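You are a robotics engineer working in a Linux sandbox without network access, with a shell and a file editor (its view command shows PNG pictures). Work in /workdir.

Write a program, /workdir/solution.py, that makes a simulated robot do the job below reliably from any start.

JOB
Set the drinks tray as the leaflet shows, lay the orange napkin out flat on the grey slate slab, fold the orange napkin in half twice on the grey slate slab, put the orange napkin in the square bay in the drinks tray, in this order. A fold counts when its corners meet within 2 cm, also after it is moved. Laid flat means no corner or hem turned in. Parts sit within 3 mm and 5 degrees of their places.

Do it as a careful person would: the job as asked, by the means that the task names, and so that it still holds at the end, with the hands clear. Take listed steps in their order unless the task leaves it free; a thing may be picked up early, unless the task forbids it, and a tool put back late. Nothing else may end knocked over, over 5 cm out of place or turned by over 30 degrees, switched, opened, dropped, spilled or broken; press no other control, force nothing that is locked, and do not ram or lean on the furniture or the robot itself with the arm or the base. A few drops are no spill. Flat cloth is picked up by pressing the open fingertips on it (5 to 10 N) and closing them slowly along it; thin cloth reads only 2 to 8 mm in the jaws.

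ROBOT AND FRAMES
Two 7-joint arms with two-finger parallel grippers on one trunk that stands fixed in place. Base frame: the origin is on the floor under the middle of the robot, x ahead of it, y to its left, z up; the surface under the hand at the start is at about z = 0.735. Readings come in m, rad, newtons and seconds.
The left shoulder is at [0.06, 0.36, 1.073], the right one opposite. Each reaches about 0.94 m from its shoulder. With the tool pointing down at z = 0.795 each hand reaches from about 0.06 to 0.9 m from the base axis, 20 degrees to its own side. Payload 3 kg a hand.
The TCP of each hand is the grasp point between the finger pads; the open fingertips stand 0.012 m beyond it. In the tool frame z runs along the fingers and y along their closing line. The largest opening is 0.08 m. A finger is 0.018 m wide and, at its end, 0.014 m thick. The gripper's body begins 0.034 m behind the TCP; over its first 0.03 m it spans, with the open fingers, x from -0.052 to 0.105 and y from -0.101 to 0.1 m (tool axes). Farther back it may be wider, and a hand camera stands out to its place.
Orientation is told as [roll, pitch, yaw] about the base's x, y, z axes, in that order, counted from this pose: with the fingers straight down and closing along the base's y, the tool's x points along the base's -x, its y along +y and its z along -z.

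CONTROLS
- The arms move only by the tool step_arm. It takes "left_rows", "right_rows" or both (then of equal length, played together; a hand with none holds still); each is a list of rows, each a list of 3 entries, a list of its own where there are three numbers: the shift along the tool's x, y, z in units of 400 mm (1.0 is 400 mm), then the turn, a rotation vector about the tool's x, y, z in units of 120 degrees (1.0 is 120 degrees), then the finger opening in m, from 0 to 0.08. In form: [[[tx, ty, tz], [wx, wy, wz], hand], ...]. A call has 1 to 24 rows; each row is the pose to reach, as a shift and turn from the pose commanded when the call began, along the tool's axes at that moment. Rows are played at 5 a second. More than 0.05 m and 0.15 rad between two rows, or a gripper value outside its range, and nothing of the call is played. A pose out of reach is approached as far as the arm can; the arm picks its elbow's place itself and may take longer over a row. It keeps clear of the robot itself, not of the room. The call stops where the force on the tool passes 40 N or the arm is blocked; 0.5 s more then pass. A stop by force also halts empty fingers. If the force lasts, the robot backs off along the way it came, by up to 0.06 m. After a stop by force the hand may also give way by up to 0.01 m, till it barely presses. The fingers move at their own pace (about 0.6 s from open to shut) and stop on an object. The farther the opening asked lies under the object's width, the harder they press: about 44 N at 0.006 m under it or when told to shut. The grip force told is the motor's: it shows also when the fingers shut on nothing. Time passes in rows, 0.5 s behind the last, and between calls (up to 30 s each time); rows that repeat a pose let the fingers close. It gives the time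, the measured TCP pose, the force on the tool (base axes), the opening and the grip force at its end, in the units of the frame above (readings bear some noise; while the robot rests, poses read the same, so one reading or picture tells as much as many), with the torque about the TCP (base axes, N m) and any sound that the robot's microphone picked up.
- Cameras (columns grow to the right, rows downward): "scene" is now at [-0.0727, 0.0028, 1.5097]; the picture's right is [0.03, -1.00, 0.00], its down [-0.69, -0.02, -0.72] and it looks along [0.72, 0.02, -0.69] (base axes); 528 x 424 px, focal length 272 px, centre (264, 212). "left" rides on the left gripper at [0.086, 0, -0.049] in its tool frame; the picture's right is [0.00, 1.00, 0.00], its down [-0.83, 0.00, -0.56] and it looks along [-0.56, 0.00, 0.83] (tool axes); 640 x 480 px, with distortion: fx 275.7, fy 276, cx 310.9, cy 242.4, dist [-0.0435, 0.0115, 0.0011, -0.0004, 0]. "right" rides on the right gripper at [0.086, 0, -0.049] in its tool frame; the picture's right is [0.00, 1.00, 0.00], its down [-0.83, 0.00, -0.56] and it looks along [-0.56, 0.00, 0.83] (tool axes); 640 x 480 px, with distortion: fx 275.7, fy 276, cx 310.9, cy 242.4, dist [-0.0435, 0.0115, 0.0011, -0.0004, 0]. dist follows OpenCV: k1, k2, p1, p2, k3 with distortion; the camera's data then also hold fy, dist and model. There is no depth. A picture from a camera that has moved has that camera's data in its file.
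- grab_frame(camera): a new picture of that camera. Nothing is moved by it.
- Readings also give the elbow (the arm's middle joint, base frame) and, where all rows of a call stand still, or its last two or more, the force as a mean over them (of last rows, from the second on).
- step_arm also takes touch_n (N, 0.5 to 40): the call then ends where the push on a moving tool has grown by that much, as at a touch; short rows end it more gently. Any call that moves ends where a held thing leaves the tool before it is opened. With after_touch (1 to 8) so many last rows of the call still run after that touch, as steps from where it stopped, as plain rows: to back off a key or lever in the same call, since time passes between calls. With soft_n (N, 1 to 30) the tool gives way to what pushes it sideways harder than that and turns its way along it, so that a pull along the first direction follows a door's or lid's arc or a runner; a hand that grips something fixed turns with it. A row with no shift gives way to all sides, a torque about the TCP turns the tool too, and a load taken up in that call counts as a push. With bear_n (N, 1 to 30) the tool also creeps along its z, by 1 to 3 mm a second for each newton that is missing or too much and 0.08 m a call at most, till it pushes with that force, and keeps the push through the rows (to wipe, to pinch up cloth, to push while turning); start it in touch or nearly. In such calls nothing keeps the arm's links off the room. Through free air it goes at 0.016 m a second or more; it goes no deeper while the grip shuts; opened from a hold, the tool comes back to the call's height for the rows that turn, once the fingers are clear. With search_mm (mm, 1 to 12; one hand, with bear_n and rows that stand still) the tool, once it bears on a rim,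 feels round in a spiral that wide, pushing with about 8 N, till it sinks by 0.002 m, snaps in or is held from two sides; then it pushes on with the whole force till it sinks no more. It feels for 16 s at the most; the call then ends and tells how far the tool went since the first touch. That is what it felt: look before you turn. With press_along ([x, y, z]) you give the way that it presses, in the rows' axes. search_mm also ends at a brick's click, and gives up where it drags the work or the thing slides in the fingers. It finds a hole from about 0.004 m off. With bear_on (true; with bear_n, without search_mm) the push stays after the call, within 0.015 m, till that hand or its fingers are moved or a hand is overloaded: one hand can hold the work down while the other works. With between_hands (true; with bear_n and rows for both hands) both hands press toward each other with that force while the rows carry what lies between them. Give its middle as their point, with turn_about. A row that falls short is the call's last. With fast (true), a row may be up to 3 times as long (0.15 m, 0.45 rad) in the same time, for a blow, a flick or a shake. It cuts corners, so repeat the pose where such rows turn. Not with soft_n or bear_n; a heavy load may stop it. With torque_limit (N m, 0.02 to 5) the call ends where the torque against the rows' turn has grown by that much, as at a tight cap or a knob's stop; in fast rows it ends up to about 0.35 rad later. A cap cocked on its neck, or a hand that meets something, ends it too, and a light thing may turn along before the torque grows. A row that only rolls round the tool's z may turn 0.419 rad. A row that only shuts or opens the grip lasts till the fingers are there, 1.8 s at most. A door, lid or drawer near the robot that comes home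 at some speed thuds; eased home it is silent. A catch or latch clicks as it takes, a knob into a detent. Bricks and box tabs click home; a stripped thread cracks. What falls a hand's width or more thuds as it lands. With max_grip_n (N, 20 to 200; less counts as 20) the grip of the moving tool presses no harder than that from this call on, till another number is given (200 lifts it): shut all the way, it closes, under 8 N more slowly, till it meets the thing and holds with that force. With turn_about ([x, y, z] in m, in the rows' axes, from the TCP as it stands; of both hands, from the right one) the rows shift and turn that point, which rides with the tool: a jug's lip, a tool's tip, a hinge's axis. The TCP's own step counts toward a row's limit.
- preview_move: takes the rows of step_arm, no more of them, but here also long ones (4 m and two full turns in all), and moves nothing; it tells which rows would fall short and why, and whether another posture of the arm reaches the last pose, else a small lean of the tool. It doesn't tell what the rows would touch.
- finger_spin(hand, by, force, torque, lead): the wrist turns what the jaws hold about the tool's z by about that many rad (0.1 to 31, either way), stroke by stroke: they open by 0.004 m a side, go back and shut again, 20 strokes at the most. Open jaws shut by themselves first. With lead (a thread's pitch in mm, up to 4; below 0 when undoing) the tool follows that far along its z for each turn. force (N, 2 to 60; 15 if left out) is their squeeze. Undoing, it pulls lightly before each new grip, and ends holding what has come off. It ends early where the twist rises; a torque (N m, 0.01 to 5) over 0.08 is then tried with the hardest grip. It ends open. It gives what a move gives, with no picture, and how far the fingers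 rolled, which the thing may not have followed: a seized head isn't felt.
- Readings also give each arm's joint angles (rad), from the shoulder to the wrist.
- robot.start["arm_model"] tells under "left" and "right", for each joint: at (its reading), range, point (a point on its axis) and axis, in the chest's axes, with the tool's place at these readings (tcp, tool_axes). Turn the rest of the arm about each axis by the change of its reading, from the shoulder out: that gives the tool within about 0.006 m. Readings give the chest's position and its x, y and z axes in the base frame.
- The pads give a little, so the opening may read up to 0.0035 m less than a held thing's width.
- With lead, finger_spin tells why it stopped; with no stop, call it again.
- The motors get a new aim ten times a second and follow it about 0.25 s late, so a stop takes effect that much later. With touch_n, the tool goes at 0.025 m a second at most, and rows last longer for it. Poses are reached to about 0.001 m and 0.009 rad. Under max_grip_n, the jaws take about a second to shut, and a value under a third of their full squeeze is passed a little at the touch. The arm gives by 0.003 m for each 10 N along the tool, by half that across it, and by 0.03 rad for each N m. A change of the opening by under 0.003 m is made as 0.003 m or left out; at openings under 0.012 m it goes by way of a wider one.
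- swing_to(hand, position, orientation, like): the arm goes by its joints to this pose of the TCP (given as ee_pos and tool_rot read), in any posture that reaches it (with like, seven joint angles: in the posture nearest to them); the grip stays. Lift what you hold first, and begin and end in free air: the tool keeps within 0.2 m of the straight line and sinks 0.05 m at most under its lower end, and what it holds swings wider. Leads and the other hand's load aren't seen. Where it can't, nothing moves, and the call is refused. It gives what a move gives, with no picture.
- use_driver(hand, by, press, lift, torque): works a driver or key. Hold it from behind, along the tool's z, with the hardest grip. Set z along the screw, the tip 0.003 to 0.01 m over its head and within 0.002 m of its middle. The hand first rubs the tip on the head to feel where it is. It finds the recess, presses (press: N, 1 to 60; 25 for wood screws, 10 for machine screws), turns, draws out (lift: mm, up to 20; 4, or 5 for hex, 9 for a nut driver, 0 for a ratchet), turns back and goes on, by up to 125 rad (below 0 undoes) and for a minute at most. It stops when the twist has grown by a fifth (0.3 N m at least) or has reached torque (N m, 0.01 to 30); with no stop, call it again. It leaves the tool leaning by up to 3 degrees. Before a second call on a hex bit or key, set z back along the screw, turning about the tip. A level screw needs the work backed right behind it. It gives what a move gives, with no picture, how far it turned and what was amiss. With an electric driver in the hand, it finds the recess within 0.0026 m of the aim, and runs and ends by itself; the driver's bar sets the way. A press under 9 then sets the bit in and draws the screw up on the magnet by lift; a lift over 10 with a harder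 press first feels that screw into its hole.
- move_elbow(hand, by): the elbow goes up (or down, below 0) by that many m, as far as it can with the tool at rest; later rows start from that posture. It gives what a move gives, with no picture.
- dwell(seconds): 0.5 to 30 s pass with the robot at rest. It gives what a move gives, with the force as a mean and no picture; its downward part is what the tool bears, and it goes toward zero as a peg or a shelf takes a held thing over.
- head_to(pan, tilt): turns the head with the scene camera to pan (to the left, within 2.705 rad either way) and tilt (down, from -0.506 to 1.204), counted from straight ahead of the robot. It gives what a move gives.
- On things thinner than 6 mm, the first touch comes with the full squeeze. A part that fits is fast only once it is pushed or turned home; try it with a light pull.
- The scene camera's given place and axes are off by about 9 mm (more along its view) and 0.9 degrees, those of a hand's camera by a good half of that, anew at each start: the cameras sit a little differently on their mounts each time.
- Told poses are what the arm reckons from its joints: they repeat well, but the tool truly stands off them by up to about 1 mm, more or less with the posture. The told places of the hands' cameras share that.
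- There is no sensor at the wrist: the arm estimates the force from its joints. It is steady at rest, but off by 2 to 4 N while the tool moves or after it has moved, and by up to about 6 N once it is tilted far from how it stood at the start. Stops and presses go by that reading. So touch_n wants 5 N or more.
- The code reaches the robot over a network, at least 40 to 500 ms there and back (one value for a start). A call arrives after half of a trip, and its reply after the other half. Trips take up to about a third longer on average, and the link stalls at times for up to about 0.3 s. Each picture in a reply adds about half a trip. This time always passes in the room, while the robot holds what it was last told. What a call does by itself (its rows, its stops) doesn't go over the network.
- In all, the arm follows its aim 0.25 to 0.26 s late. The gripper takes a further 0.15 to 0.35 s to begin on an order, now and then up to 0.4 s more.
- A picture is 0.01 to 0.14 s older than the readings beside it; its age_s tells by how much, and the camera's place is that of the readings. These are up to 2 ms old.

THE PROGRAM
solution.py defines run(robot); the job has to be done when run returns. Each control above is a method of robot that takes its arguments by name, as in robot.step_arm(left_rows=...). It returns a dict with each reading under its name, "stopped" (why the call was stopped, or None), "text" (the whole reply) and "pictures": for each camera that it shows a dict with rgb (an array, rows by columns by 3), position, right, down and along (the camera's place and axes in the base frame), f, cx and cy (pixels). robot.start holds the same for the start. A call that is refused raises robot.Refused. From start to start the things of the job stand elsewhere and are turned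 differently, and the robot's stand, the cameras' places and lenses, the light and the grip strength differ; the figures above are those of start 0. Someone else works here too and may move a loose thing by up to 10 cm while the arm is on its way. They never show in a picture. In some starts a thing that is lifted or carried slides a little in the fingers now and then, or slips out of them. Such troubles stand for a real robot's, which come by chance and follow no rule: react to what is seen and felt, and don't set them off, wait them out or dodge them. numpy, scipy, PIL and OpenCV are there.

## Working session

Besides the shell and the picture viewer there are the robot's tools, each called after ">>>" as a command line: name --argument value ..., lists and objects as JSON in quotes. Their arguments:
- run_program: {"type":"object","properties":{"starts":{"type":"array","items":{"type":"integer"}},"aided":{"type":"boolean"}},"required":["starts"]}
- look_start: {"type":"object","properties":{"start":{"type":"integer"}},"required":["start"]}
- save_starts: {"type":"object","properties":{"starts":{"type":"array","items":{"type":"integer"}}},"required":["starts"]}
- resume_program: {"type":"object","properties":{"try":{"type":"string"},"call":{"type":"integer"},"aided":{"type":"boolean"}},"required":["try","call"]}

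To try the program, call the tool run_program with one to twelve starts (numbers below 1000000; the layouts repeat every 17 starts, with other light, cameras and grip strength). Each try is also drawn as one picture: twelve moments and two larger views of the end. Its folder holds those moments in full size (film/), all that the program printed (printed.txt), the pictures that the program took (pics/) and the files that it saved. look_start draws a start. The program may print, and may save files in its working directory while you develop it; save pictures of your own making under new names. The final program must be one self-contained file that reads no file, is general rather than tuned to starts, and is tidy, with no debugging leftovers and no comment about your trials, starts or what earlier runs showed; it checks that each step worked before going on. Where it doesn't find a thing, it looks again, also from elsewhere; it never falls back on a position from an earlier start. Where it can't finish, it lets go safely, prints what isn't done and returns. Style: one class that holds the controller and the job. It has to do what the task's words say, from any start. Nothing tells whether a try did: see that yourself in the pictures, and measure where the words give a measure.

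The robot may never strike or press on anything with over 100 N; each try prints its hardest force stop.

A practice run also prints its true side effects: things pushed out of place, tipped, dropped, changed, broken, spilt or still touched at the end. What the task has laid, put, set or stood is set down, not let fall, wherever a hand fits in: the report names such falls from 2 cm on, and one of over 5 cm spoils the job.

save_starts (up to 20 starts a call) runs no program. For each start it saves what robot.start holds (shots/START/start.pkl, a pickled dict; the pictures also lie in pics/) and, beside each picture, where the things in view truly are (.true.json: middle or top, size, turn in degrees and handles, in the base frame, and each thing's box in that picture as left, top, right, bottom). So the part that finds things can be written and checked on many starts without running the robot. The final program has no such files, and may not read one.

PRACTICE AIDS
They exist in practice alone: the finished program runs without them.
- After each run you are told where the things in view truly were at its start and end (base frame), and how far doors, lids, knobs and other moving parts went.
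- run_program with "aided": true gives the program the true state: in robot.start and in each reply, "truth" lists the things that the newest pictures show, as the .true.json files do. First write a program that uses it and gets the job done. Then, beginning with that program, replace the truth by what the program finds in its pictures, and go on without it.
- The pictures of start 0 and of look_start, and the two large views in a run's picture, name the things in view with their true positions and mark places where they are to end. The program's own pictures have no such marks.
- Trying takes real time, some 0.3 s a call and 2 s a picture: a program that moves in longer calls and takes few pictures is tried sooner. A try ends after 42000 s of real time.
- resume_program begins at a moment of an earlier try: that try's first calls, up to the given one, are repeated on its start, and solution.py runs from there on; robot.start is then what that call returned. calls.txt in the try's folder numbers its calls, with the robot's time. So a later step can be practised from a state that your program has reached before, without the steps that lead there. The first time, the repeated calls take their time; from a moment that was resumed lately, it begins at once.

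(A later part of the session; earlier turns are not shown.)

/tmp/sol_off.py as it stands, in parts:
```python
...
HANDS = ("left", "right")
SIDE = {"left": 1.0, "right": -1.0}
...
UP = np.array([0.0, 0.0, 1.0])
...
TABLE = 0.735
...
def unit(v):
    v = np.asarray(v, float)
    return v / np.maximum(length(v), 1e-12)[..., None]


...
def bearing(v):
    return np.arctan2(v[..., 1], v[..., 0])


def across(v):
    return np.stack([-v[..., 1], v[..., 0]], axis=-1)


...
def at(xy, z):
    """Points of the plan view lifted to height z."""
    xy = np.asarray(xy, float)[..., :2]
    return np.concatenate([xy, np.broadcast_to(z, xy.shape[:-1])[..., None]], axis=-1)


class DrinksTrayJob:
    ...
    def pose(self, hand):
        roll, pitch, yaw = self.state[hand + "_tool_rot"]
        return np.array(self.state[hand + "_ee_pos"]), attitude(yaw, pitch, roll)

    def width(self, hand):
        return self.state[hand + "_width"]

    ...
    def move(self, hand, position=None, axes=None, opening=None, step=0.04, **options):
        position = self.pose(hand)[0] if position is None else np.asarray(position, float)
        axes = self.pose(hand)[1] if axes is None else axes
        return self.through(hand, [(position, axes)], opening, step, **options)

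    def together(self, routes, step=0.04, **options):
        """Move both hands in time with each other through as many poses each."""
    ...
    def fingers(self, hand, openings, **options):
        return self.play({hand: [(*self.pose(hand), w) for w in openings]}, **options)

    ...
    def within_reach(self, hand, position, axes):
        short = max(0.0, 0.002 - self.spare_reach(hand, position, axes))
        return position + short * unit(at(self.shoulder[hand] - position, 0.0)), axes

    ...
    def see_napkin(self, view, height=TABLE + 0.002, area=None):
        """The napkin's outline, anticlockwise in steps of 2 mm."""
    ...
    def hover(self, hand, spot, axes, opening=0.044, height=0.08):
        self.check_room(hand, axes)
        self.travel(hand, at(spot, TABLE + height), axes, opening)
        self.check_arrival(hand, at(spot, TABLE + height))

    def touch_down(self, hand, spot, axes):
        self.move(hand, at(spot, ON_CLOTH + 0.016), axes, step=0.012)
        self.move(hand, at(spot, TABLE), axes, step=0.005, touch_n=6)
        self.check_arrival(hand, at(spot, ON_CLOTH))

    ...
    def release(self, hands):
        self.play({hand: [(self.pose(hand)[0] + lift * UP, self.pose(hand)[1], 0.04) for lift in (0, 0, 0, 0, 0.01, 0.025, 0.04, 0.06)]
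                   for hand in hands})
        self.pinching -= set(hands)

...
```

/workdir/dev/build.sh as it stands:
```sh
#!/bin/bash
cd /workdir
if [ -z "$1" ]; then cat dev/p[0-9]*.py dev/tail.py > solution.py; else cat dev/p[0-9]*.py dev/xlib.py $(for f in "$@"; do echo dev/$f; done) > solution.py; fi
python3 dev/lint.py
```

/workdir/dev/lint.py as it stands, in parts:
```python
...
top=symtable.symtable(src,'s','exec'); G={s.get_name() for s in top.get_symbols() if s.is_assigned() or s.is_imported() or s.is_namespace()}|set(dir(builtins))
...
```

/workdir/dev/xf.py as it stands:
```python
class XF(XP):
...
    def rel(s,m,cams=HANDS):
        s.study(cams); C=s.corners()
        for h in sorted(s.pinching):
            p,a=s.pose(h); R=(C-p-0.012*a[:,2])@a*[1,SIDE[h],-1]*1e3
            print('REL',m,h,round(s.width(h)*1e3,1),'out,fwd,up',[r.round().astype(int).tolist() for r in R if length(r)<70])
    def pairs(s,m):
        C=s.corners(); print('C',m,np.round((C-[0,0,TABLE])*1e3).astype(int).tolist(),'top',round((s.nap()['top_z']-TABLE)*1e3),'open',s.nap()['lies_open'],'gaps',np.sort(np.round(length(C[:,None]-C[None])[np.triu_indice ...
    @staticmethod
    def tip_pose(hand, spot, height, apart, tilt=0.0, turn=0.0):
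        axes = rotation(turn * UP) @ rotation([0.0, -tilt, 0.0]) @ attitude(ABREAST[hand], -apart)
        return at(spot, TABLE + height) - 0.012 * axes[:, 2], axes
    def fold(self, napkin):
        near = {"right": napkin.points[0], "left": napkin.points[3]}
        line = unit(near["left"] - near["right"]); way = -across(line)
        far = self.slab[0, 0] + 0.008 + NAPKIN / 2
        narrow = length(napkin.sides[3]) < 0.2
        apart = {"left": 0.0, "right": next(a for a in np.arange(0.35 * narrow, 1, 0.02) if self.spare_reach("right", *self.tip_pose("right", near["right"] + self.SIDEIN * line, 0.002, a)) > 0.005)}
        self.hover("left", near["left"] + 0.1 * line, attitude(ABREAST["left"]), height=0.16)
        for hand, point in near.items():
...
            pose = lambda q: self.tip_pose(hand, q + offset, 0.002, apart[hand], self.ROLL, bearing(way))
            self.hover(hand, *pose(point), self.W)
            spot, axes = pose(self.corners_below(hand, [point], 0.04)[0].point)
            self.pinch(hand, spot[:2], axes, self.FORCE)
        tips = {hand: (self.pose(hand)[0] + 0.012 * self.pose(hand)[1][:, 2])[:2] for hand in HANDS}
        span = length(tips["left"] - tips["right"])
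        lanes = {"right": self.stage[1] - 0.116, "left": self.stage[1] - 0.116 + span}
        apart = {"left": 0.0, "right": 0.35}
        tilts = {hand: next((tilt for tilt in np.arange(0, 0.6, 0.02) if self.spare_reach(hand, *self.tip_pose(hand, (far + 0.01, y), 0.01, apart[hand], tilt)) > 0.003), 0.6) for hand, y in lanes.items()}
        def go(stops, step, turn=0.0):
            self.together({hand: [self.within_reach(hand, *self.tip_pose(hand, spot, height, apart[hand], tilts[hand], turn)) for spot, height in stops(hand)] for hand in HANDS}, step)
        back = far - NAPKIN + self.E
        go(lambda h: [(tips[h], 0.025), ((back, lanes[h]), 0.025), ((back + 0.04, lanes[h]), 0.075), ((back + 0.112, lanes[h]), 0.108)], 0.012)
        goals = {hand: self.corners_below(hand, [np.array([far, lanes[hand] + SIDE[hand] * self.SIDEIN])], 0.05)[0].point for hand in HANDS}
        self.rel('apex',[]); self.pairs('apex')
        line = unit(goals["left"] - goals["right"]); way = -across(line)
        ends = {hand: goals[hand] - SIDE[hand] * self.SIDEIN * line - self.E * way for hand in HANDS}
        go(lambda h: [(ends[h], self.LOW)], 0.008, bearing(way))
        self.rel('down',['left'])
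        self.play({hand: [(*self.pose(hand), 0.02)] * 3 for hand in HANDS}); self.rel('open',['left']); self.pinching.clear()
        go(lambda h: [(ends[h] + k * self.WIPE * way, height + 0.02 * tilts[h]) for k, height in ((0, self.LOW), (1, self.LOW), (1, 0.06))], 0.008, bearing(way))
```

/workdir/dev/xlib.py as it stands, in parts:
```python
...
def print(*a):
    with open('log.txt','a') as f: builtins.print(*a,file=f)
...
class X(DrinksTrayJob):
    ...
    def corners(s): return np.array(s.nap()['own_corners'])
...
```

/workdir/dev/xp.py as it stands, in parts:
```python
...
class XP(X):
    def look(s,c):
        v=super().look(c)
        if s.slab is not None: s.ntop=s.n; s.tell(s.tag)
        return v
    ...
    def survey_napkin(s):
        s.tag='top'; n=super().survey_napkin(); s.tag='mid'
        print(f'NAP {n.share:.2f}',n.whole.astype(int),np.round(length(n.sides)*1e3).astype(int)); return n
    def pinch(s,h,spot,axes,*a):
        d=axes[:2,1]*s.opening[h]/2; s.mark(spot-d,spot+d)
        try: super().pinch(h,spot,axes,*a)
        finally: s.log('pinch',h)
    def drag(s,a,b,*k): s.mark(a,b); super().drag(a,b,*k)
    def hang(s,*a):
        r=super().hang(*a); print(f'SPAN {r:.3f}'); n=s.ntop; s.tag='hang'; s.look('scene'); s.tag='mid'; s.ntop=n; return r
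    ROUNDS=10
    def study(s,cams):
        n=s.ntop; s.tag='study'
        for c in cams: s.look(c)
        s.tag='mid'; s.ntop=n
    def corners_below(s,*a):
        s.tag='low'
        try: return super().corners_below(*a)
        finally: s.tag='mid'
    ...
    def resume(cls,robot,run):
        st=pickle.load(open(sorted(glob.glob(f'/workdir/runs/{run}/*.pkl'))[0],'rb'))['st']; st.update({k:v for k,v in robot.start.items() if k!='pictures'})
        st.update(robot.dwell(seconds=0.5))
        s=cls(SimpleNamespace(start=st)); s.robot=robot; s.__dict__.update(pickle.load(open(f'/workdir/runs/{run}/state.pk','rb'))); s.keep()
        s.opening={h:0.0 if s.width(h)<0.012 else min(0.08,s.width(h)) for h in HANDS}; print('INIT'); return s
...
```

```bash
cd /workdir && cat dev/p7_clothvision.py dev/p5_plan.py; cat dev/old_xf_comb.py
```

```text
    # -------------------------------------------------------- seeing the napkin

    def find_slab(self, view):
        """The slab's low and high corner: the grey patch, with the napkin on it, left of the tray."""
        places = self.grid((0.45, self.tray[1]), (1.0, self.tray[1] + 0.7), 0.002)
        colours, seen = self.plan_view(view, at(places, TABLE))
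        red, yellow, light = self.tones(view, colours)
        grey = seen & (red > -0.25) & (red + yellow < 0.08) & (light < -0.2)
        grey = self.largest(ndimage.binary_opening(grey, np.ones((5, 5))))
        self.slab = np.array([[places[grey][:, k][order].item() for k, order in enumerate(ends)]
                              for ends in np.argsort(places[grey], axis=0)[[40, -40]]])
        tray_end = self.on_tray(TRAY_HALF * np.array([(1, 1), (1, -1), (-1, 1), (-1, -1)]))[:, 1].max()
        self.stage = np.array([self.slab[:, 0].mean(), (max(tray_end + 0.02, self.slab[0, 1]) + self.slab[1, 1]) / 2])
        beside = self.grid((self.slab[0, 0], self.slab[1, 1] + 0.028), self.slab[1] + (0.05, 0.2), 0.015).reshape(-1, 2)
        self.heap = np.concatenate([at(beside, TABLE + 0.01), at(beside, TABLE + 0.03), at(beside + (0, 0.07), TABLE + 0.05)])

    @staticmethod
    def largest(mask):
        labels, count = ndimage.label(mask)
        return labels == 1 + np.bincount(labels.ravel(), minlength=2)[1:].argmax()

    def see_napkin(self, view, height=TABLE + 0.002, area=None):
        """The napkin's outline, anticlockwise in steps of 2 mm."""
        low, high = self.slab + [[0.003 - TABLE_MARGIN, -0.14], [0.06, 0.1]] if area is None else area
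        places = self.grid(low, high, 0.001)
        colours, seen = self.plan_view(view, at(places, height))
        red, yellow, light = self.tones(view, colours)
        on_slab = np.all((places > self.slab[0] + 0.005) & (places < self.slab[1] - 0.005), axis=-1)
        on_slab &= np.any(np.abs(self.in_tray(places)) > TRAY_HALF + [0.03, 0.015], axis=-1)
        orange = np.where(on_slab, red > 0.25, ((red > 0.56) | (red > yellow + 0.24)) & (light > -0.55))
        mask = ndimage.binary_fill_holes(self.largest(ndimage.binary_opening(orange & seen, np.ones((3, 3)))))
        if mask.sum() < 3000:
            return None
        contour = max(cv2.findContours(mask.T.astype(np.uint8), cv2.RETR_EXTERNAL, cv2.CHAIN_APPROX_NONE)[0], key=len)[::-1, 0]
        contour = low + 0.001 * ndimage.gaussian_filter1d(contour.astype(float), 1.5, axis=0, mode="wrap")
        run = np.append(0.0, np.cumsum(length(np.diff(contour, axis=0))))
        outline = np.column_stack([np.interp(np.arange(0, run[-1], 0.002), run, values) for values in contour.T])
        napkin = SimpleNamespace(outline=outline, share=1e-6 * mask.sum() / NAPKIN ** 2, centre=places[mask].mean(axis=0),
                                 corners=self.outline_corners(outline), points=self.quadrilateral(outline))
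        napkin.sides = np.roll(napkin.points, -1, axis=0) - napkin.points
        napkin.whole = np.array([self.is_whole(outline, self.corner_near(napkin, point)) for point in napkin.points])
        return napkin

    @staticmethod
    def straight_run(points):
        """Direction and length of the straight stretch with which a piece of outline begins."""
        for count in range(8, len(points)):
            way = unit(points[count] - points[2])
            if np.abs((points[2:count] - points[2]) @ across(way)).max() > 0.0015 + 0.00004 * count:
                break
        return unit(points[min(count - 1, 20)] - points[2]), 0.002 * (count - 1)

    def outline_corners(self, outline):
        """The outline's sharp points, each with the two edges that leave it."""
        turn = wrap(bearing(np.roll(outline, -10, axis=0) - outline) - bearing(outline - np.roll(outline, 10, axis=0)))
        corners = []
        for index in np.flatnonzero((turn == ndimage.maximum_filter1d(turn, 15, mode="wrap")) & (turn > 0.7)):
            piece = outline.take(index + np.arange(-10, 11), axis=0, mode="wrap")
            index += np.argmax(piece[5:-5] @ across(piece[0] - piece[-1])) - 5
            around = np.roll(outline, -index, axis=0)
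            ways, runs = zip(self.straight_run(around), self.straight_run(np.roll(around[::-1], 1, axis=0)))
            corners.append(SimpleNamespace(index=index, point=around[0], ways=np.array(ways), runs=np.array(runs),
                                           angle=(bearing(ways[1]) - bearing(ways[0])) % (2 * np.pi)))
        return corners

    def corner_near(self, napkin, point, reach=0.015):
        return min((c for c in napkin.corners if length(c.point - point) < reach), key=lambda c: length(c.point - point), default=None)

    @staticmethod
    def quadrilateral(outline):
        """The four points of an outline that enclose the most, anticlockwise from the near right one."""
        diagonals = heading(np.radians(cv2.minAreaRect(outline.astype(np.float32))[2] + np.arange(45, 360, 90)))
        points = outline[np.argmax(outline @ diagonals.T, axis=0)]
        for k in list(range(4)) * 2:
            points[k] = outline[np.argmax(outline @ across(points[k - 1] - points[k - 3]))]
        return np.roll(points, -points.sum(axis=1).argmin(), axis=0)

    @staticmethod
    def is_whole(outline, corner):
        """Whether two straight hems run right up to this point and meet there squarely."""
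        if corner is None:
            return False
        around = np.roll(outline, -corner.index, axis=0)
        starts, ways = around[[9, -9]], unit(around[[24, -24]] - around[[9, -9]])
        return abs(ways[0] @ ways[1]) < 0.26 and np.abs(np.sum((corner.point - starts) * across(ways), axis=1)).max() < 0.008

    @staticmethod
    def depth_in(napkin, point):
        return cv2.pointPolygonTest(napkin.outline.astype(np.float32), point.tolist(), True)
    # ------------------------------------------------------ reach and clearance

    def wrist(self, hand, positions, axes):
        """Where the wrist is for these poses of the tool, with the arm as little stretched as can be."""
        along = axes[..., 2]
        flange = positions - WRIST_BACK * along
        home = at(self.shoulder[hand] - flange, 0.0)
        return flange + WRIST_ASIDE * unit(home - np.sum(home * along, axis=-1)[..., None] * along)

    def spare_reach(self, hand, positions, axes):
        return ARM_LENGTH - length(self.wrist(hand, positions, axes) - self.shoulder[hand])

    def within_reach(self, hand, position, axes):
        short = max(0.0, 0.002 - self.spare_reach(hand, position, axes))
        return position + short * unit(at(self.shoulder[hand] - position, 0.0)), axes

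    def easy_yaw(self, hand, position):
        """The yaw at which the last joint is in the middle of its range."""
        return bearing(position - self.shoulder[hand]) - SIDE[hand] * np.pi / 4

    def surface_points(self, part):
        profile = PROFILES[part.kind]
        levels = np.union1d(profile[:, 1], np.arange(0, profile[-1, 1], 0.012))
        circle = heading(np.linspace(0, 2 * np.pi, 16, endpoint=False))
        return self.to_room(part, np.concatenate([at(np.interp(z, profile[:, 1], profile[:, 0]) * circle, z) for z in levels]))

    def obstacles(self, leave_out=None):
        deck = self.grid(-TRAY_HALF, TRAY_HALF + 0.002, 0.017)
        deck = at(self.on_tray(deck[np.any(np.abs(deck - BAY_MIDDLE) > BAY_HALF - 0.002, axis=-1)]), TRAY_TOP)
        return np.concatenate([deck, self.leaflet, self.heap] + [self.surface_points(p) for p in self.parts if p is not leave_out])

    def clearance(self, hand, positions, axes, opening, points):
        """For each of the tool's poses, the gap between the hand and the table or the nearest point."""
        points = points[length(points - positions.mean(axis=0)) < 0.33]
        points = np.vstack([points, [[9.0, 9.0, 9.0]]]).astype(np.float32)
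        x, y, z = np.moveaxis((points - positions[:, None].astype(np.float32)) @ axes.astype(np.float32), -1, 0)

        def outside(*gaps):
            depth = np.minimum(np.max(gaps, axis=0).min(axis=1), 0)
            return np.sqrt(sum(np.maximum(gap, 0) ** 2 for gap in gaps).min(axis=1)) + depth

        def beyond(value, low, high):
            return np.abs(value - float(low + high) / 2) - float(high - low) / 2

        gaps = [outside(*(beyond(v, a, b) for v, a, b in zip((x, y, z), low, high))) for low, high in HAND_BOXES]
        gaps += [outside(np.hypot(x, y) - radius, beyond(z, low, high)) for radius, low, high in HAND_DRUMS]
        thickness = 0.015 + 0.012 * ramp(-z, 0.008, 0.022)
        gaps.append(1.6 * outside(np.abs(x) - 0.01, np.abs(np.abs(y) - (opening + thickness) / 2) - thickness / 2, beyond(z, -0.035, 0.012)))
        wrist = self.wrist(hand, positions, axes)
        for back in (0.0, 0.08, 0.16):
            joint = wrist + back * unit(self.shoulder[hand] - wrist)
            gaps += [length(points - joint[:, None]).min(axis=1) - 0.075, joint[:, 2] - 0.06 - TABLE]
        corners = np.array([corner for box in HAND_BOXES for corner in itertools.product(*box.T)])
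        gaps.append(positions[:, 2] + (axes[:, 2] @ corners.T).min(axis=1) - TABLE)
        return np.min(gaps, axis=0)

    def lean_and_twist(self, hand, position, axes):
        """The tool's lean as a rotation vector, and its yaw counted within the range of the last joint."""
        lean = swing(-UP, axes[..., 2])
        yaw = bearing(-(rotation(-lean) @ axes)[..., 0])
        easy = self.easy_yaw(hand, position)
        return lean, easy + wrap(yaw - easy)

    def sweep(self, hand, start, end, count):
        """Poses from start to end that take the wrist the way round that it can go."""
        (lean0, yaw0), (lean1, yaw1) = self.lean_and_twist(hand, *start), self.lean_and_twist(hand, *end)
        return [self.within_reach(hand, start[0] + (end[0] - start[0]) * s,
                                  rotation(lean0 + (lean1 - lean0) * s) @ attitude(yaw0 + (yaw1 - yaw0) * s))
                for s in np.linspace(0, 1, count)]

    def travel(self, hand, position, axes, opening=None):
        """Rise as little as clears everything on the way, go over and sink to the pose."""
        position, (here, facing) = np.asarray(position, float), self.pose(hand)
        points = self.obstacles()
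        lowest = max(here[2], position[2])
        for height in np.arange(lowest, max(lowest, 1.06) + 0.001, 0.015):
            route = self.sweep(hand, (at(here, height), facing), (at(position, height), axes), 16)
            if all(self.passes(hand, pose, points) for pose in route):
                break
        rise = self.line(self.pose(hand), route[0], self.rows_needed(self.pose(hand), route[0], 0.03), self.opening[hand])
        opening = self.opening[hand] if opening is None else opening
        rows = sum(max(length(b[0] - a[0]) / 0.04, length(turn_between(a[1], b[1])) / 0.13) for a, b in zip(route, route[1:]))
        over = [(*pose, opening) for pose in self.sweep(hand, route[0], route[-1], int(rows) + 2)]
        sink = self.line(route[-1], (position, axes), self.rows_needed(route[-1], (position, axes), 0.025), opening)
        return self.play({hand: rise + over + over[-1:] + sink})

    def passes(self, hand, pose, points):
        if self.held[hand]:
            load = self.surface_points(self.carried(hand, pose))
            centre = load.mean(axis=0)
            under = length((points - centre)[:, :2]) < length((load - centre)[:, :2]).max() + 0.015
            if points[under, 2].max(initial=TABLE) + 0.012 > load[:, 2].min():
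                return False
        return self.clearance(hand, pose[0][None], pose[1][None], 0.07, points)[0] > 0.018

    def park(self, hand):
        rest = np.array([0.38, SIDE[hand] * 0.56, 1.03])
        if length(self.pose(hand)[0] - rest) > 0.02:
            self.travel(hand, rest, attitude(self.easy_yaw(hand, rest)))

    def make_room_for(self, hand):
        self.park(OTHER[hand])

    def inspect(self, point, count=3, distance=0.25):
        """Pictures of a point from sides as different as one hand can get to."""
        hand = "left" if point[1] > 0.03 else "right"
        pitches, yaws = (angles.ravel() for angles in np.meshgrid([0.9, 0.6, 0.3, 0.1, -0.1], YAWS[::2]))
        axes = Rotation.from_euler("yz", np.c_[pitches, yaws]).as_matrix() @ FINGERS_DOWN
        positions, gazes = point - axes @ (EYE + distance * GAZE), axes @ GAZE
        twist = np.abs(self.lean_and_twist(hand, positions, axes)[1] - self.easy_yaw(hand, positions))
        room = self.clearance(hand, positions, axes, 0.08, self.obstacles())
        merit = np.minimum(20 * self.spare_reach(hand, positions, axes), 0) - 10 * (twist > 2.7) - 10 * (room < 0.02) - 0.02 * twist
        self.make_room_for(hand)
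        views, apart = [], 2.0 - gazes[:, 2]
        for _ in range(count):
            best = np.argmax(merit + apart)
            apart = np.minimum(apart, length(gazes - gazes[best]))
            self.travel(hand, positions[best], axes[best], 0.08)
            views.append(self.look(hand))
        return views

class XF(XP):
    W,FORCE,SIDEIN,WIPE,LOW=0.044,9,0.017,0.04,0.012
    def rel(s,m,cams=HANDS):
        s.study(cams); C=s.corners()
        for h in sorted(s.pinching):
            p,a=s.pose(h); R=(C-p-0.012*a[:,2])*1e3
            print('REL',m,h,round(s.width(h)*1e3,1),[r.round().astype(int).tolist() for r in R if abs(r[1])<80])
    def pairs(s,m):
        C=s.corners(); print('C',m,np.round((C-[0,0,TABLE])*1e3).astype(int).tolist(),'top',round((s.nap()['top_z']-TABLE)*1e3),'open',s.nap()['lies_open'],'gaps',np.sort(np.round(length(C[:,None]-C[None])[np.triu_indices(4,1)]*1e3).astype(int)))
    @staticmethod
    def tip_pose(hand, spot, height, apart, tilt=0.0, turn=0.0):
        axes = rotation(turn * UP) @ rotation([0.0, -tilt, 0.0]) @ attitude(ABREAST[hand], -apart)
        return at(spot, TABLE + height) - 0.012 * axes[:, 2], axes
    def pinch_both(self, poses, force):
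        self.together({hand: [(p + 0.02 * UP, a)] for hand, (p, a) in poses.items()}, 0.012)
        for hand, (p, a) in poses.items(): self.touch_down(hand, p, a)
        for _ in range(3):
            w = min(max(map(self.width, HANDS)), 0.08)
            if not self.play({hand: [(*self.pose(hand), o) for o in (w, w, w, *np.arange(w, 0.004, -0.005), 0, 0)] for hand in HANDS}, bear_n=force, press_along=(-UP @ a).tolist(), max_grip_n=20): break
        self.play({hand: [(*self.pose(hand), 0)] for hand in HANDS})
        self.pinching |= set(HANDS); self.check_pinches()
    def fold(self, napkin):
        edge = self.slab[0, 0] - TABLE_MARGIN
        width, apart = length(napkin.sides[[1, 3]]).mean(), 0.3
        x = next(x for x in edge + np.arange(0.145, 0.0, -0.005) if self.spare_reach("right", *self.tip_pose("right", (x, self.stage[1] - 0.11), 0.003, apart)) > 0.012)
        self.draw_hem(napkin, 3, np.array([x, self.stage[1] + (width - NAPKIN) / 2]))
        napkin = self.survey_napkin(); self.pairs('out')
        middles = {"right": napkin.points[:2].mean(axis=0), "left": napkin.points[2:].mean(axis=0)}
        crease = unit(middles["left"] - middles["right"])
        spots = {hand: middles[hand] - SIDE[hand] * self.SIDEIN * crease for hand in HANDS}
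        poses = {hand: self.tip_pose(hand, spots[hand], 0.003, apart, 0, bearing(-across(crease))) for hand in HANDS}
        for hand, (p, a) in poses.items():
            self.hover(hand, p[:2] + SIDE[hand] * 0.05 * crease * (hand == "left"), a, self.W, 0.1)
        self.together({hand: [(p + 0.07 * UP, a)] for hand, (p, a) in poses.items()})
        self.pinch_both(poses, self.FORCE)
        span = length(spots["left"] - spots["right"])
        lanes = {"right": self.stage[1] - NAPKIN / 2 + self.SIDEIN}; lanes["left"] = lanes["right"] + span
        def pose(hand, x, height):
            return next((p for tilt in np.arange(0, 0.5, 0.02) for p in [self.tip_pose(hand, (x, lanes[hand]), height, apart, tilt)] if self.spare_reach(hand, *p) > 0.003),
                        self.tip_pose(hand, (x, lanes[hand]), height, apart, 0.5))
        def go(stops, step):
            self.together({hand: [pose(hand, *stop) for stop in stops] for hand in HANDS}, step)
        self.together({hand: [(p + 0.02 * UP, a)] for hand, (p, a) in poses.items()}, 0.01)
        self.rel('low',['left'])
        go([(x - 0.02, 0.135), (edge - 0.05, 0.135), (edge - 0.05, 0.04)], 0.015)
        self.rel('hang',['scene'])
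        end = self.slab[0, 0] + 0.11
        go([(edge + 0.03, 0.025), (end - 0.03, self.LOW + 0.003), (end, self.LOW)], 0.01)
        self.rel('down',['right'])
        self.play({hand: [(*self.pose(hand), 0.02)] * 3 for hand in HANDS}); self.pinching.clear()
        go([(end + self.WIPE, self.LOW + 0.004), (end + self.WIPE, 0.07)], 0.008)
        self.make_room_for("left")
    def stow(self, napkin, inset=0.005, opening=0.05):
        bay = self.on_tray(BAY_MIDDLE)
        way = heading(wrap(self.tray[2] + np.pi / 2, np.pi))
        front = bay - (TRAY_HALF[1] + 0.075) * way
        centre = napkin.points.mean(axis=0)
        self.drag(centre, np.array([front[0], centre[1]]), bearing(napkin.sides[3]), 0, 0.07)
        self.drag(np.array([front[0], centre[1]]), front, bearing(napkin.sides[3]), wrap(bearing(way) - bearing(across(napkin.sides[3]))), 0.07)
        self.tag='top'; self.view_from_above(front); self.pairs('front')
```

```bash
cd /workdir
python3 - <<'E'
s=open('dev/xf.py').read()
s=s[:s.index('    def pinch_both')]
s=s.replace("""    INSET,SIDEIN,E,WIPE,FORCE,W,LOW,ROLL=0.001,0.012,0.018,0.04,8,0.044,0.008,0.0
""","""    SIDEIN,E,WIPE,FORCE,LOW=0.012,0.018,0.04,8,0.008
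    GRAB={h:(0.044,0.023,0.01) for h in HANDS}
""")
s=s.replace("""            offset = -SIDE[hand] * self.SIDEIN * line + self.INSET * way
""","""            self.W, L, self.ROLL = self.GRAB[hand]
            offset = -SIDE[hand] * self.SIDEIN * line + (L - self.W / 2) * way
""")
s=s.replace("""self.together({hand: [self.tip_pose(hand, spot, height, apart[hand], tilts[hand], turn) for""","""self.together({hand: [self.within_reach(hand, *self.tip_pose(hand, spot, height, apart[hand], tilts[hand], turn)) for""")
s=s.replace("""; self.pinching.clear()
        go(lambda h: [(ends[h] + k""","""; self.rel('open',['left']); self.pinching.clear()
        go(lambda h: [(ends[h] + k""")
open('dev/xf.py','w').write(s)
E
cat > dev/x14b.py <<'E'
@guarded
def run(robot):
    s=XF.resume(robot,'019_start3')
    n=s.see_napkin(s.look('left'))
    s.GRAB={'left':(0.026,0.022,0.06),'right':(0.044,0.023,0.02)}; s.LOW=0.01
    s.fold(n); n=s.survey_napkin(); s.pairs(2)
E
dev/build.sh xp.py xf.py x14b.py; SEE=1 FLAT=1 python3 dev/mock.py runs/026_start3/009top.pkl | tail -3; grep -c CRASH /tmp/mock/log.txt; tail -5 /tmp/mock/log.txt; cat dev/lf.sh dev/pv.py dev/zc.py dev/mock.py
```

```text
UNUSED {'stow', 'fold_again', 'rays', 'spread_napkin', 'fold_once'}
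NAP 0.52 [1 1 1 1] [261 121 262 132]
C 2 [[574, 340, 2], [833, 305, 16], [831, 306, 1], [573, 341, 1]] top 16 open 0.49 gaps [  2  15 259 260 262 263]
ok 20 calls 74 s
0
REL open left 20.0 out,fwd,up []
REL open right 20.0 out,fwd,up []
SHOT 8 top 74.29999999999998 open 0.49 top 0.751 [[574, 340, 2], [833, 305, 16], [831, 306, 1], [573, 341, 1]] sides [  2. 262.  15. 260.]
NAP 0.52 [1 1 1 1] [261 121 262 132]
C 2 [[574, 340, 2], [833, 305, 16], [831, 306, 1], [573, 341, 1]] top 16 open 0.49 gaps [  2  15 259 260 262 263]
#!/bin/bash
grep -v '^SHOT\|^pinch\|changed by as\|^INIT' /workdir/runs/$1/log.txt | sed 's/array//g' | cut -c1-${2:-170}
# pv.py cols mm/px files: sharpened plan views round the napkin with true corners
exec(open('/workdir/dev/off.py').read())
ims=[]
for f in sys.argv[3:]:
    j,v=full(f); T=truth([v],'napkin')[0]; C=np.array(T['corners']+T['own_corners']); m=float(sys.argv[2])/1000
    P=j.grid(C[:,:2].min(0)-0.025,C[:,:2].max(0)+0.025,m)[::-1,::-1]; c=j.plan_view(v,at(P,C[:,2].min()+0.002))[0]
    im=label(c+1.2*(c-cv2.GaussianBlur(c,(0,0),3)),f.split('/')[-2].replace('start','')+'/'+os.path.basename(f)[:3])
    for q in T['own_corners']: cv2.circle(im,tuple(((P[0,0]-q[:2])/m)[::-1].round().astype(int).tolist()),2,(0,0,255),-1)
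    ims.append(im)
save(ims,int(sys.argv[1]))
# zc.py cols half_px scale x y files : zoom on the true corner nearest (x,y)
exec(open('/workdir/dev/off.py').read())
ims=[]; r=int(sys.argv[2]); k=float(sys.argv[3])
for f in sys.argv[6:]:
    j,v=full(f); C=np.array(truth([v],'napkin')[0]['own_corners']); q=np.array(sys.argv[4:6],float)
    if not q.any(): q=v.tool[0][:2]
    c=C[length(C[:,:2]-q).argmin()]; u,w=j.project(v,c).round().astype(int)+200
    c=cv2.resize(np.pad(v.raw,((200,200),(200,200),(0,0)))[w-r:w+r,u-r:u+r],None,fx=k,fy=k,interpolation=cv2.INTER_CUBIC).astype(float)
    im=label((c+0.8*(c-cv2.GaussianBlur(c,(0,0),6)))*1.2,f[-14:]); cv2.circle(im,(int(r*k),)*2,2,(0,0,255),-1); ims.append(im)
save(ims,int(sys.argv[1]))
# smoke test: python3 dev/mock.py top1.pkl top2.pkl ... (textures advance at every release); runs solution.run with set_tray skipped
import sys,os,pickle,glob,numpy as np,cv2
files=[os.path.abspath(f) for f in sys.argv[1:]]
exec(compile(open('/workdir/solution.py').read(),'/workdir/solution.py','exec'))
os.system('rm -rf /tmp/mock; mkdir -p /tmp/mock'); os.chdir('/tmp/mock')
D=[pickle.load(open(f,'rb')) for f in files]
class R:
    class Refused(Exception): pass
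    def __init__(r):
        r.start=pickle.load(open('/workdir/shots/0/start.pkl','rb')); r.start['truth']=D[0]['truth']; r.s={k:v for k,v in r.start.items() if k!='pictures'}; r.j=DrinksTrayJob(r); r.k=0; r.calls=0
    def step_arm(r,left_rows=None,right_rows=None,**o):
        r.j.state=r.s; r.s['stopped']=None; r.s['text']=''; r.calls+=1; adv=False
        assert not(left_rows and right_rows) or len(left_rows)==len(right_rows)
        for h,rows in (('left',left_rows),('right',right_rows)):
            if not rows: continue
            assert len(rows)<=24; p,a=r.j.pose(h); lp,la=p,a; r.s['time_s']+=0.2*len(rows)+0.7
            for t,w,g in rows:
                q=p+a@np.array(t)*0.4; b=turned(a,np.array(w)*np.radians(120)); assert 0<=g<=0.08,g
                assert length(q-lp)<0.05 and length(turn_between(la,b))<0.15,(length(q-lp),length(turn_between(la,b))); lp,la=q,b
            if r.j.spare_reach(h,q,b)<-0.003: sys.stdout.write(f'short {h} {q}\n')
            q[2]=max(q[2],0.7485); r.s[h+'_ee_pos']=q.round(4).tolist(); r.s[h+'_tool_rot']=Rotation.from_matrix(b@FINGERS_DOWN).as_euler('xyz').round(3).tolist()
            adv|=h=='left' and (r.s[h+'_width']<0.01<g or 'bear_n' in o and g>0.05); r.s[h+'_width']=max(g,0.002)
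        r.k=min(r.k+adv,len(D)-1); return dict(r.s)
    def swing_to(r,hand,position,orientation,like):
        r.s[hand+'_ee_pos']=list(position); r.s[hand+'_tool_rot']=list(orientation); r.s[hand+'_joint angles']=list(like); r.s['stopped']=None; return dict(r.s)
    def dwell(r,seconds): return dict(r.s)
    def grab_frame(r,camera):
        d=D[r.k]; j=r.j; j.mount=d['mount']
        if camera=='scene': return dict(pictures=r.start['pictures'],truth=d['truth'])
        j.state=d['st']; src=j.view_of(d['cam'],d['pic']); j.state=r.s; p,a=j.pose(camera)
        pic=dict(d['pic'],position=p+a@EYE,right=a@[0,1,0],down=a@[-0.83,0,-0.56],along=a@GAZE); v=j.view_of(camera,pic)
        ray=j.rays(v,np.stack(np.meshgrid(np.arange(640.),np.arange(480.)),-1)); o=j.frame(v)[0]
        pic['rgb']=j.sample(src.rgb,j.project(src,o+ray*((TABLE+0.002-o[2])/np.minimum(ray[...,2],-0.01))[...,None])).astype(np.uint8)
        return dict(pictures={camera:pic},truth=d['truth'])
def fake(s):
    for k in ('mount','white','tray'): setattr(s,k,D[0][k])
    s.parts=[p for p in D[0]['parts'] if p.seat is not None]
DrinksTrayJob.set_tray=fake
if os.environ.get('FLAT'): DrinksTrayJob.lies_flat=lambda s,n:True
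if os.environ.get('SEE'): DrinksTrayJob.corners_below=lambda s,h,P,*a:[SimpleNamespace(point=np.array(p)) for p in P if s.look(h)]
r=R(); run(r); sys.stdout.write(f'ok {r.calls} calls {r.s["time_s"]:.0f} s\n'); os.system(r"grep -v '^SHOT\|^pinch' log.txt | cut -c1-150 | head -${H:-14}")
```

>>> resume_program --try "026_start3" --call 297 --aided true

```text
start 3: the program ran to its end; ended at 742 s after 29 calls; force stops 0; side effects: none; picture: runs/030_start3/film.png
truly, at the start (base frame, m): walnut drinks tray middle [0.796, -0.043, 0.746], turned -87.0 degrees; walnut wine decanter middle [0.932, -0.327, 0.799], turned 167.0 degrees; amber glass stopper middle [0.736, -0.292, 0.754], turned -81.0 degrees; green liqueur glass middle [0.637, 0.107, 0.762], turned -52.0 degrees; green liqueur glass middle [0.574, -0.005, 0.762], turned -92.0 degrees; green liqueur glass middle [0.61, -0.161, 0.762], turned 88.0 degrees; green liqueur glass middle [0.629, -0.069, 0.762], turned -168.0 degrees; green liqueur glass middle [0.54, -0.11, 0.762], turned 18.0 degrees; green liqueur glass middle [0.652, -0.307, 0.762], turned -118.0 degrees; yellow olive pot middle [0.819, -0.303, 0.759], turned 5.0 degrees; yellow pot lid middle [0.563, -0.26, 0.75], turned -92.0 degrees; orange napkin middle [0.712, 0.366, 0.751], its own corners [[0.708, 0.426, 0.736], [0.778, 0.365, 0.736], [0.714, 0.301, 0.736], [0.622, 0.434, 0.736]], 33% lying open; grey slate slab top [0.72, 0.313, 0.735], turned 0.0 degrees; square bay in the drinks tray top [0.791, 0.052, 0.743], turned -87.0 degrees; brass acorn cap middle [0.785, 0.515, 0.747], turned -90.0 degrees; green roof middle [0.645, 0.597, 0.759], turned -90.0 degrees
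truly, at the end (base frame, m): walnut drinks tray middle [0.797, -0.043, 0.746], turned -86.0 degrees; walnut wine decanter middle [0.844, -0.076, 0.807], turned 160.0 degrees; amber glass stopper middle [0.845, -0.076, 0.875], turned -51.0 degrees; green liqueur glass middle [0.742, -0.21, 0.77], turned -29.0 degrees; green liqueur glass middle [0.87, -0.202, 0.77], turned -69.0 degrees; green liqueur glass middle [0.804, -0.149, 0.77], turned 60.0 degrees; green liqueur glass middle [0.738, -0.154, 0.77], turned -160.0 degrees; green liqueur glass middle [0.806, -0.206, 0.77], turned 3.0 degrees; green liqueur glass middle [0.868, -0.146, 0.77], turned -98.0 degrees; yellow olive pot middle [0.749, -0.082, 0.767], turned -3.0 degrees; yellow pot lid middle [0.749, -0.083, 0.799], turned -145.0 degrees; orange napkin middle [0.619, 0.241, 0.74], its own corners [[0.688, 0.304, 0.749], [0.677, 0.314, 0.75], [0.686, 0.303, 0.736], [0.553, 0.202, 0.744]], 26% lying open; grey slate slab top [0.72, 0.313, 0.735], turned 0.0 degrees; square bay in the drinks tray top [0.791, 0.052, 0.743], turned -86.0 degrees; brass acorn cap middle [0.785, 0.515, 0.747], turned -90.0 degrees; brass acorn cap middle [0.84, 0.515, 0.747], turned -90.0 degrees
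```

```bash
cd /workdir && dev/lf.sh 030_start3 220; ls runs/030_start3/ runs/030_start3/pics; cat dev/mont.py; cat runs/030_start3/calls.txt | tail -32 | cut -c1-100
```

```text
REL apex left 1.6 out,fwd,up [[8, 0, -3]]
REL apex right 1.9 out,fwd,up []
C apex [[549, 312, 105], [674, 311, 15], [683, 300, 1], [505, 217, -15]] top 117 open 0.32 gaps [ 20 154 159 170 196 197]
REL down left 1.6 out,fwd,up [[9, 1, -3], [21, 14, 5], [11, 23, -10]]
REL down right 1.9 out,fwd,up []
REL open left 19.5 out,fwd,up [[8, -5, -5], [20, 15, 5], [10, 24, -10]]
REL open right 20.0 out,fwd,up []
NAP 0.28 [0 1 0 1] [120 129 124 131]
C 2 [[688, 304, 14], [677, 314, 15], [686, 303, 1], [553, 202, 9]] top 33 open 0.26 gaps [ 13  15  20 167 167 169]
runs/030_start3/:
001.pkl
002low.pkl
003low.pkl
004low.pkl
005low.pkl
006study.pkl
007study.pkl
008top.pkl
calls.txt
film
film.png
log.txt
pics
printed.txt
solution.py
state.pk

runs/030_start3/pics:
344_left.json
344_left.png
346_left.json
346_left.png
350_right.json
350_right.png
356_left.json
356_left.png
364_left.json
364_left.png
365_right.json
365_right.png
367_left.json
367_left.png
369_left.json
369_left.png
374_left.json
374_left.png
import sys,pickle,cv2,numpy as np
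# usage: mont.py out cols scale [-r] files...
a=sys.argv[1:]; out=a[0]; cols=int(a[1]); sc=float(a[2]); fs=a[3:]
rot='-r' in fs; fs=[f for f in fs if f!='-r']
ims=[]
for f in fs:
    im=pickle.load(open(f,'rb'))['pic']['rgb'][:,:,::-1].copy() if f.endswith('.pkl') else cv2.imread(f)
    if rot: im=im[::-1,::-1].copy()
    im=cv2.resize(im,None,fx=sc,fy=sc,interpolation=cv2.INTER_CUBIC if sc>1 else cv2.INTER_AREA)
    lab='/'.join(f.replace('/pics','').split('/')[-2:])[:-4]
    cv2.putText(im,lab,(3,12),0,0.4,(0,0,0),3);cv2.putText(im,lab,(3,12),0,0.4,(0,255,255),1)
    ims.append(im)
H=max(i.shape[0] for i in ims);W=max(i.shape[1] for i in ims)
ims=[cv2.copyMakeBorder(i,0,H-i.shape[0],0,W-i.shape[1],0) for i in ims]
while len(ims)%cols: ims.append(ims[0]*0)
cv2.imwrite(out,np.vstack([np.hstack(ims[i:i+cols]) for i in range(0,len(ims),cols)]))
295 667.6 s step_arm
296 672.9 s step_arm
297 673.2 s grab_frame
298 674.5 s dwell
299 674.7 s grab_frame
300 680.7 s step_arm
301 686.6 s step_arm
302 689.0 s step_arm
303 689.2 s grab_frame
304 691.2 s step_arm
305 692.8 s step_arm
306 697.6 s step_arm
307 698.6 s step_arm
308 701.9 s step_arm
309 702.1 s grab_frame
310 704.1 s step_arm
311 705.8 s step_arm
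312 709.3 s step_arm
313 710.2 s step_arm
314 715.7 s step_arm
315 716.9 s step_arm
316 717.1 s grab_frame
317 717.5 s grab_frame
318 722.5 s step_arm
319 722.7 s grab_frame
320 724.6 s step_arm
321 724.8 s grab_frame
322 728.2 s step_arm
323 730.2 s step_arm
324 735.2 s step_arm
325 741.4 s step_arm
326 741.6 s grab_frame
```

```bash
cd /workdir && R=runs/030_start3; python3 dev/mont.py v/a.png 3 0.7 $R/00{3low,4low,5low,6study,7study,8top}.pkl; dev/lf.sh 027_start3; dev/lf.sh 026_start3 | tail -12
```

```text
TRIAL  0.022 0.026 0.06 8 0.7491
REL 0.7488 left 17.0 out,fwd,up [[11, -7, 1], [12, -7, 0]]
REL 0.7486 left 11.8 out,fwd,up [[11, -4, 1], [13, -5, 0]]
REL 0.7498 left 7.8 out,fwd,up [[11, -3, 1], [12, -2, -1]]
REL 0.7497 left 7.4 out,fwd,up [[11, -3, 1], [12, -2, -1]]
REL up left 2.1 out,fwd,up [[10, 1, 3], [11, 0, 2]]
C 1 [[678, 455, 2], [668, 195, 16], [669, 198, 1], [679, 456, 1]] top 16 open 0.48 gaps [  2  15 257 258 261 262]
NAP 0.52 [1 1 1 1] [261 123 260 131]
C turn [[574, 340, 2], [833, 305, 16], [831, 306, 1], [573, 341, 1]] top 16 open 0.49 gaps [  2  15 259 260 262 263]
REL apex left 1.8 out,fwd,up [[9, 0, 10]]
REL apex right 1.9 out,fwd,up []
C apex [[548, 317, 118], [673, 319, 15], [683, 308, 1], [508, 233, -11]] top 122 open 0.31 gaps [ 20 159 162 179 188 191]
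REL down left 1.8 out,fwd,up [[8, 0, 9], [19, 15, 5], [9, 25, -9]]
REL down right 2.2 out,fwd,up []
  !left [ -7.9  -0.3 -50.2] 725.4 250.6 [0.6905, 0.3032, 0.7568] [-0.002, -0.002, -1.503] [-0.2, 1.9, 0.8] 0.0198 0.2  ['right hand out of reach, approached as far as the
  !right [-12.4  -1.8 -53. ] 725.4 250.6 [0.6918, 0.2026, 0.7552] [-0.106, -0.347, 1.679] [-1.3, -1.9, 1.5] 0.02 0.0  ['right hand out of reach, approached as far as the 
NAP 0.28 [0 1 0 1] [131 126 123 137]
C 2 [[680, 311, 3], [673, 322, 15], [681, 314, 1], [555, 216, 14]] top 33 open 0.26 gaps [  4  18  18 157 159 160]
```

View /workdir/v/a.png

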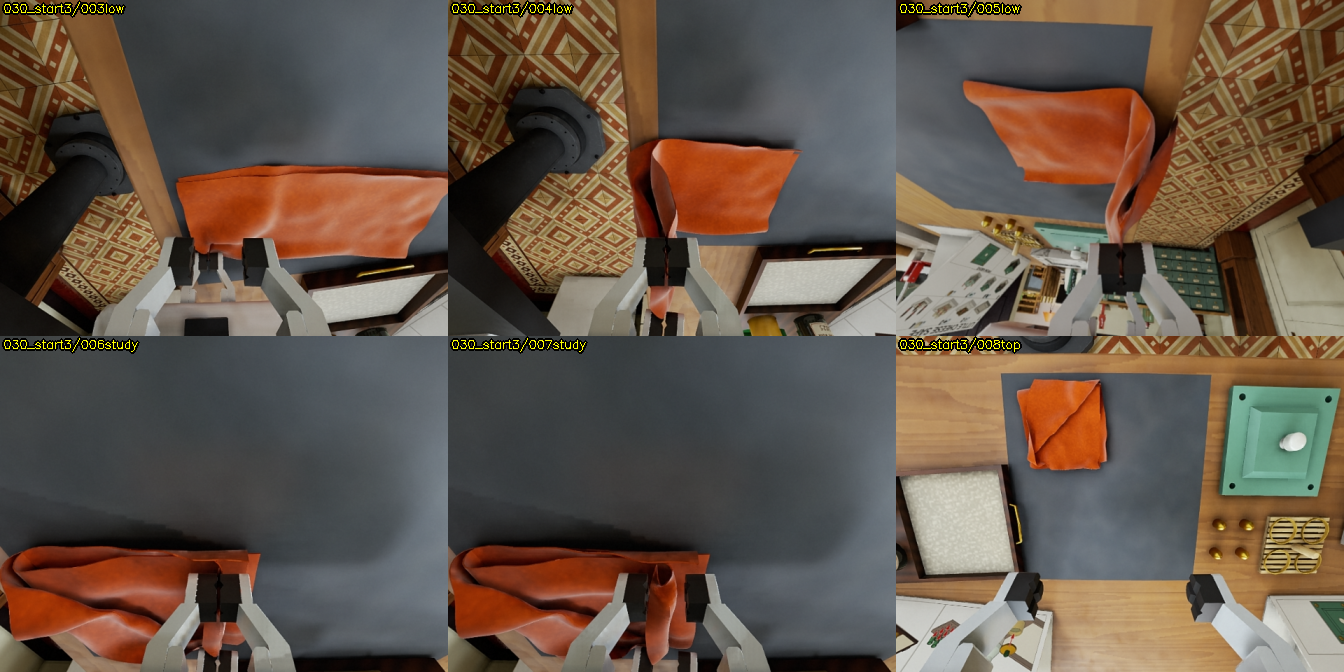

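```bash
cd /workdir
cat > dev/x14.py <<'E'
def trial(s,end,w,L,roll,force,side,step=0.004):
    s.study(['left']); C=s.corners(); o=np.argsort(C[:,0]*end); I=o[:2]
    way=unit((C[o[2:]].mean(0)-C[I].mean(0))[:2]); line=across(way)*end
    point=min(C[I,:2],key=lambda c:c@way)
    spot,axes=s.tip_pose('left',point-side*line+(L-w/2)*way,0.002,0,roll*end,bearing(-across(line)))
    s.hover('left',spot,axes,w,0.06); s.touch_down('left',spot,axes)
    def rel(m):
        s.study(['left']); p,a=s.pose('left'); q=at(point,TABLE) if m=='back' else p+0.012*a[:,2]
        print('  ',m,s.n,round(s.width('left')*1e3,1),((s.corners()[I]-q)@np.array([at(line,0),at(way,0),UP]).T*1e3).round().astype(int).tolist())
    print('TRIAL',end,w,L,roll,force,side,I,((C[I]-at(point,TABLE))*1e3).round().astype(int).tolist())
    for _ in range(3):
        w=min(w,s.width('left'))
        if not s.fingers('left',[w,w,w,*np.arange(w,0.004,-step),0,0],bear_n=force,press_along=(-UP@axes).tolist(),max_grip_n=20): break
    s.fingers('left',[0]); rel('shut')
    p=s.pose('left')[0]
    s.move('left',p+0.03*UP+0.005*at(way,0),step=0.01); rel('up')
    s.move('left',p+0.006*UP,step=0.01); s.release(['left']); s.move('left',p+0.1*UP); rel('back')
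def pop():
    Q=open('/workdir/dev/queue.txt').read().strip().split('\n')
    if 'mock' not in os.getcwd(): open('/workdir/dev/queue.txt','w').write('\n'.join(Q[1:]))
    return eval(Q[0])
import os
@guarded
def run(robot):
    s=XF.resume(robot,'019_start3'); P=pop()
    for end in (1,-1,1): trial(s,end,*P)
E
cat > dev/queue.txt <<'E'
(0.030,0.036,0,10,0.010)
(0.022,0.027,0,10,0.007)
(0.030,0.024,0.12,10,0.007)
E
dev/build.sh xp.py xf.py x14.py; SEE=1 FLAT=1 python3 dev/mock.py runs/026_start3/009top.pkl | tail -5; grep -c CRASH /tmp/mock/log.txt
```

```text
UNUSED {'rays', 'spread_napkin', 'stow', 'fold_again', 'fold_once'}
    ~~~~~~~^^^^^^^^^^
  File "/workdir/solution.py", line 1681, in study
    n=s.ntop; s.tag='study'
      ^^^^^^
ok 0 calls 0 s
1
```

```bash
cd /workdir && sed -i 's/^    ROUNDS=10/    ROUNDS=10; ntop=0/' dev/xp.py; dev/build.sh xp.py xf.py x14.py; SEE=1 FLAT=1 python3 dev/mock.py runs/026_start3/009top.pkl | tail -3; grep -c CRASH /tmp/mock/log.txt
```

```text
UNUSED {'stow', 'fold_again', 'spread_napkin', 'rays', 'fold_once'}
   up 11 2.0 [[10, -26, -30], [9, -25, -29]]
   back 12 40.0 [[0, 0, 1], [-1, 1, 2]]
ok 28 calls 53 s
0
```

>>> resume_program --try "026_start3" --call 297 --aided true

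```text
start 3: the program ran to its end; ended at 739 s after 41 calls; force stops 0; side effects: none; picture: runs/031_start3/film.png
truly, at the start (base frame, m): walnut drinks tray middle [0.796, -0.043, 0.746], turned -87.0 degrees; walnut wine decanter middle [0.932, -0.327, 0.799], turned 167.0 degrees; amber glass stopper middle [0.736, -0.292, 0.754], turned -81.0 degrees; green liqueur glass middle [0.637, 0.107, 0.762], turned -52.0 degrees; green liqueur glass middle [0.574, -0.005, 0.762], turned -92.0 degrees; green liqueur glass middle [0.61, -0.161, 0.762], turned 88.0 degrees; green liqueur glass middle [0.629, -0.069, 0.762], turned -168.0 degrees; green liqueur glass middle [0.54, -0.11, 0.762], turned 18.0 degrees; green liqueur glass middle [0.652, -0.307, 0.762], turned -118.0 degrees; yellow olive pot middle [0.819, -0.303, 0.759], turned 5.0 degrees; yellow pot lid middle [0.563, -0.26, 0.75], turned -92.0 degrees; orange napkin middle [0.712, 0.366, 0.751], its own corners [[0.708, 0.426, 0.736], [0.778, 0.365, 0.736], [0.714, 0.301, 0.736], [0.622, 0.434, 0.736]], 33% lying open; grey slate slab top [0.72, 0.313, 0.735], turned 0.0 degrees; square bay in the drinks tray top [0.791, 0.052, 0.743], turned -87.0 degrees; brass acorn cap middle [0.785, 0.515, 0.747], turned -90.0 degrees; green roof middle [0.645, 0.597, 0.759], turned -90.0 degrees
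truly, at the end (base frame, m): walnut drinks tray middle [0.797, -0.043, 0.746], turned -86.0 degrees; walnut wine decanter middle [0.844, -0.076, 0.807], turned 160.0 degrees; amber glass stopper middle [0.845, -0.076, 0.875], turned -51.0 degrees; green liqueur glass middle [0.742, -0.21, 0.77], turned -29.0 degrees; green liqueur glass middle [0.87, -0.202, 0.77], turned -69.0 degrees; green liqueur glass middle [0.804, -0.149, 0.77], turned 60.0 degrees; green liqueur glass middle [0.738, -0.154, 0.77], turned -160.0 degrees; green liqueur glass middle [0.806, -0.206, 0.77], turned 3.0 degrees; green liqueur glass middle [0.868, -0.146, 0.77], turned -98.0 degrees; yellow olive pot middle [0.749, -0.082, 0.767], turned -3.0 degrees; yellow pot lid middle [0.749, -0.083, 0.799], turned -145.0 degrees; orange napkin middle [0.697, 0.273, 0.738], its own corners [[0.578, 0.346, 0.736], [0.822, 0.331, 0.741], [0.839, 0.307, 0.737], [0.581, 0.347, 0.736]], 49% lying open; grey slate slab top [0.72, 0.313, 0.735], turned 0.0 degrees; square bay in the drinks tray top [0.791, 0.052, 0.743], turned -86.0 degrees; green roof middle [0.645, 0.597, 0.759], turned -90.0 degrees; slatted rack middle [0.825, 0.662, 0.759], turned -90.0 degrees
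```

```bash
cd /workdir && dev/lf.sh 031_start3; cat dev/queue.txt
```

```text
TRIAL 1 0.03 0.036 0 10 0.01 [3 0] [[0, 0, 1], [1, -1, 2]]
   shut 2 1.8 [[10, -15, -2], [9, -11, -1]]
   up 3 1.8 [[12, -26, -27], [13, -10, -8]]
   back 4 39.7 [[3, 0, 1], [2, 7, 2]]
TRIAL -1 0.03 0.036 0 10 0.01 [2 1] [[0, 0, 1], [-10, 17, 13]]
   shut 6 2.1 [[9, -34, 0], [27, -10, 4]]
   up 7 2.1 [[10, -41, -23], [28, -7, 5]]
   back 8 40.2 [[1, -15, 1], [19, 1, 6]]
TRIAL 1 0.03 0.036 0 10 0.01 [3 0] [[0, 0, 1], [2, -2, 2]]
   shut 10 2.1 [[10, -14, -2], [8, -11, -1]]
   up 11 2.1 [[10, -25, -26], [9, -7, -12]]
   back 12 40.2 [[0, -1, 1], [-1, -4, 1]]
(0.022,0.027,0,10,0.007)
(0.030,0.024,0.12,10,0.007)
```

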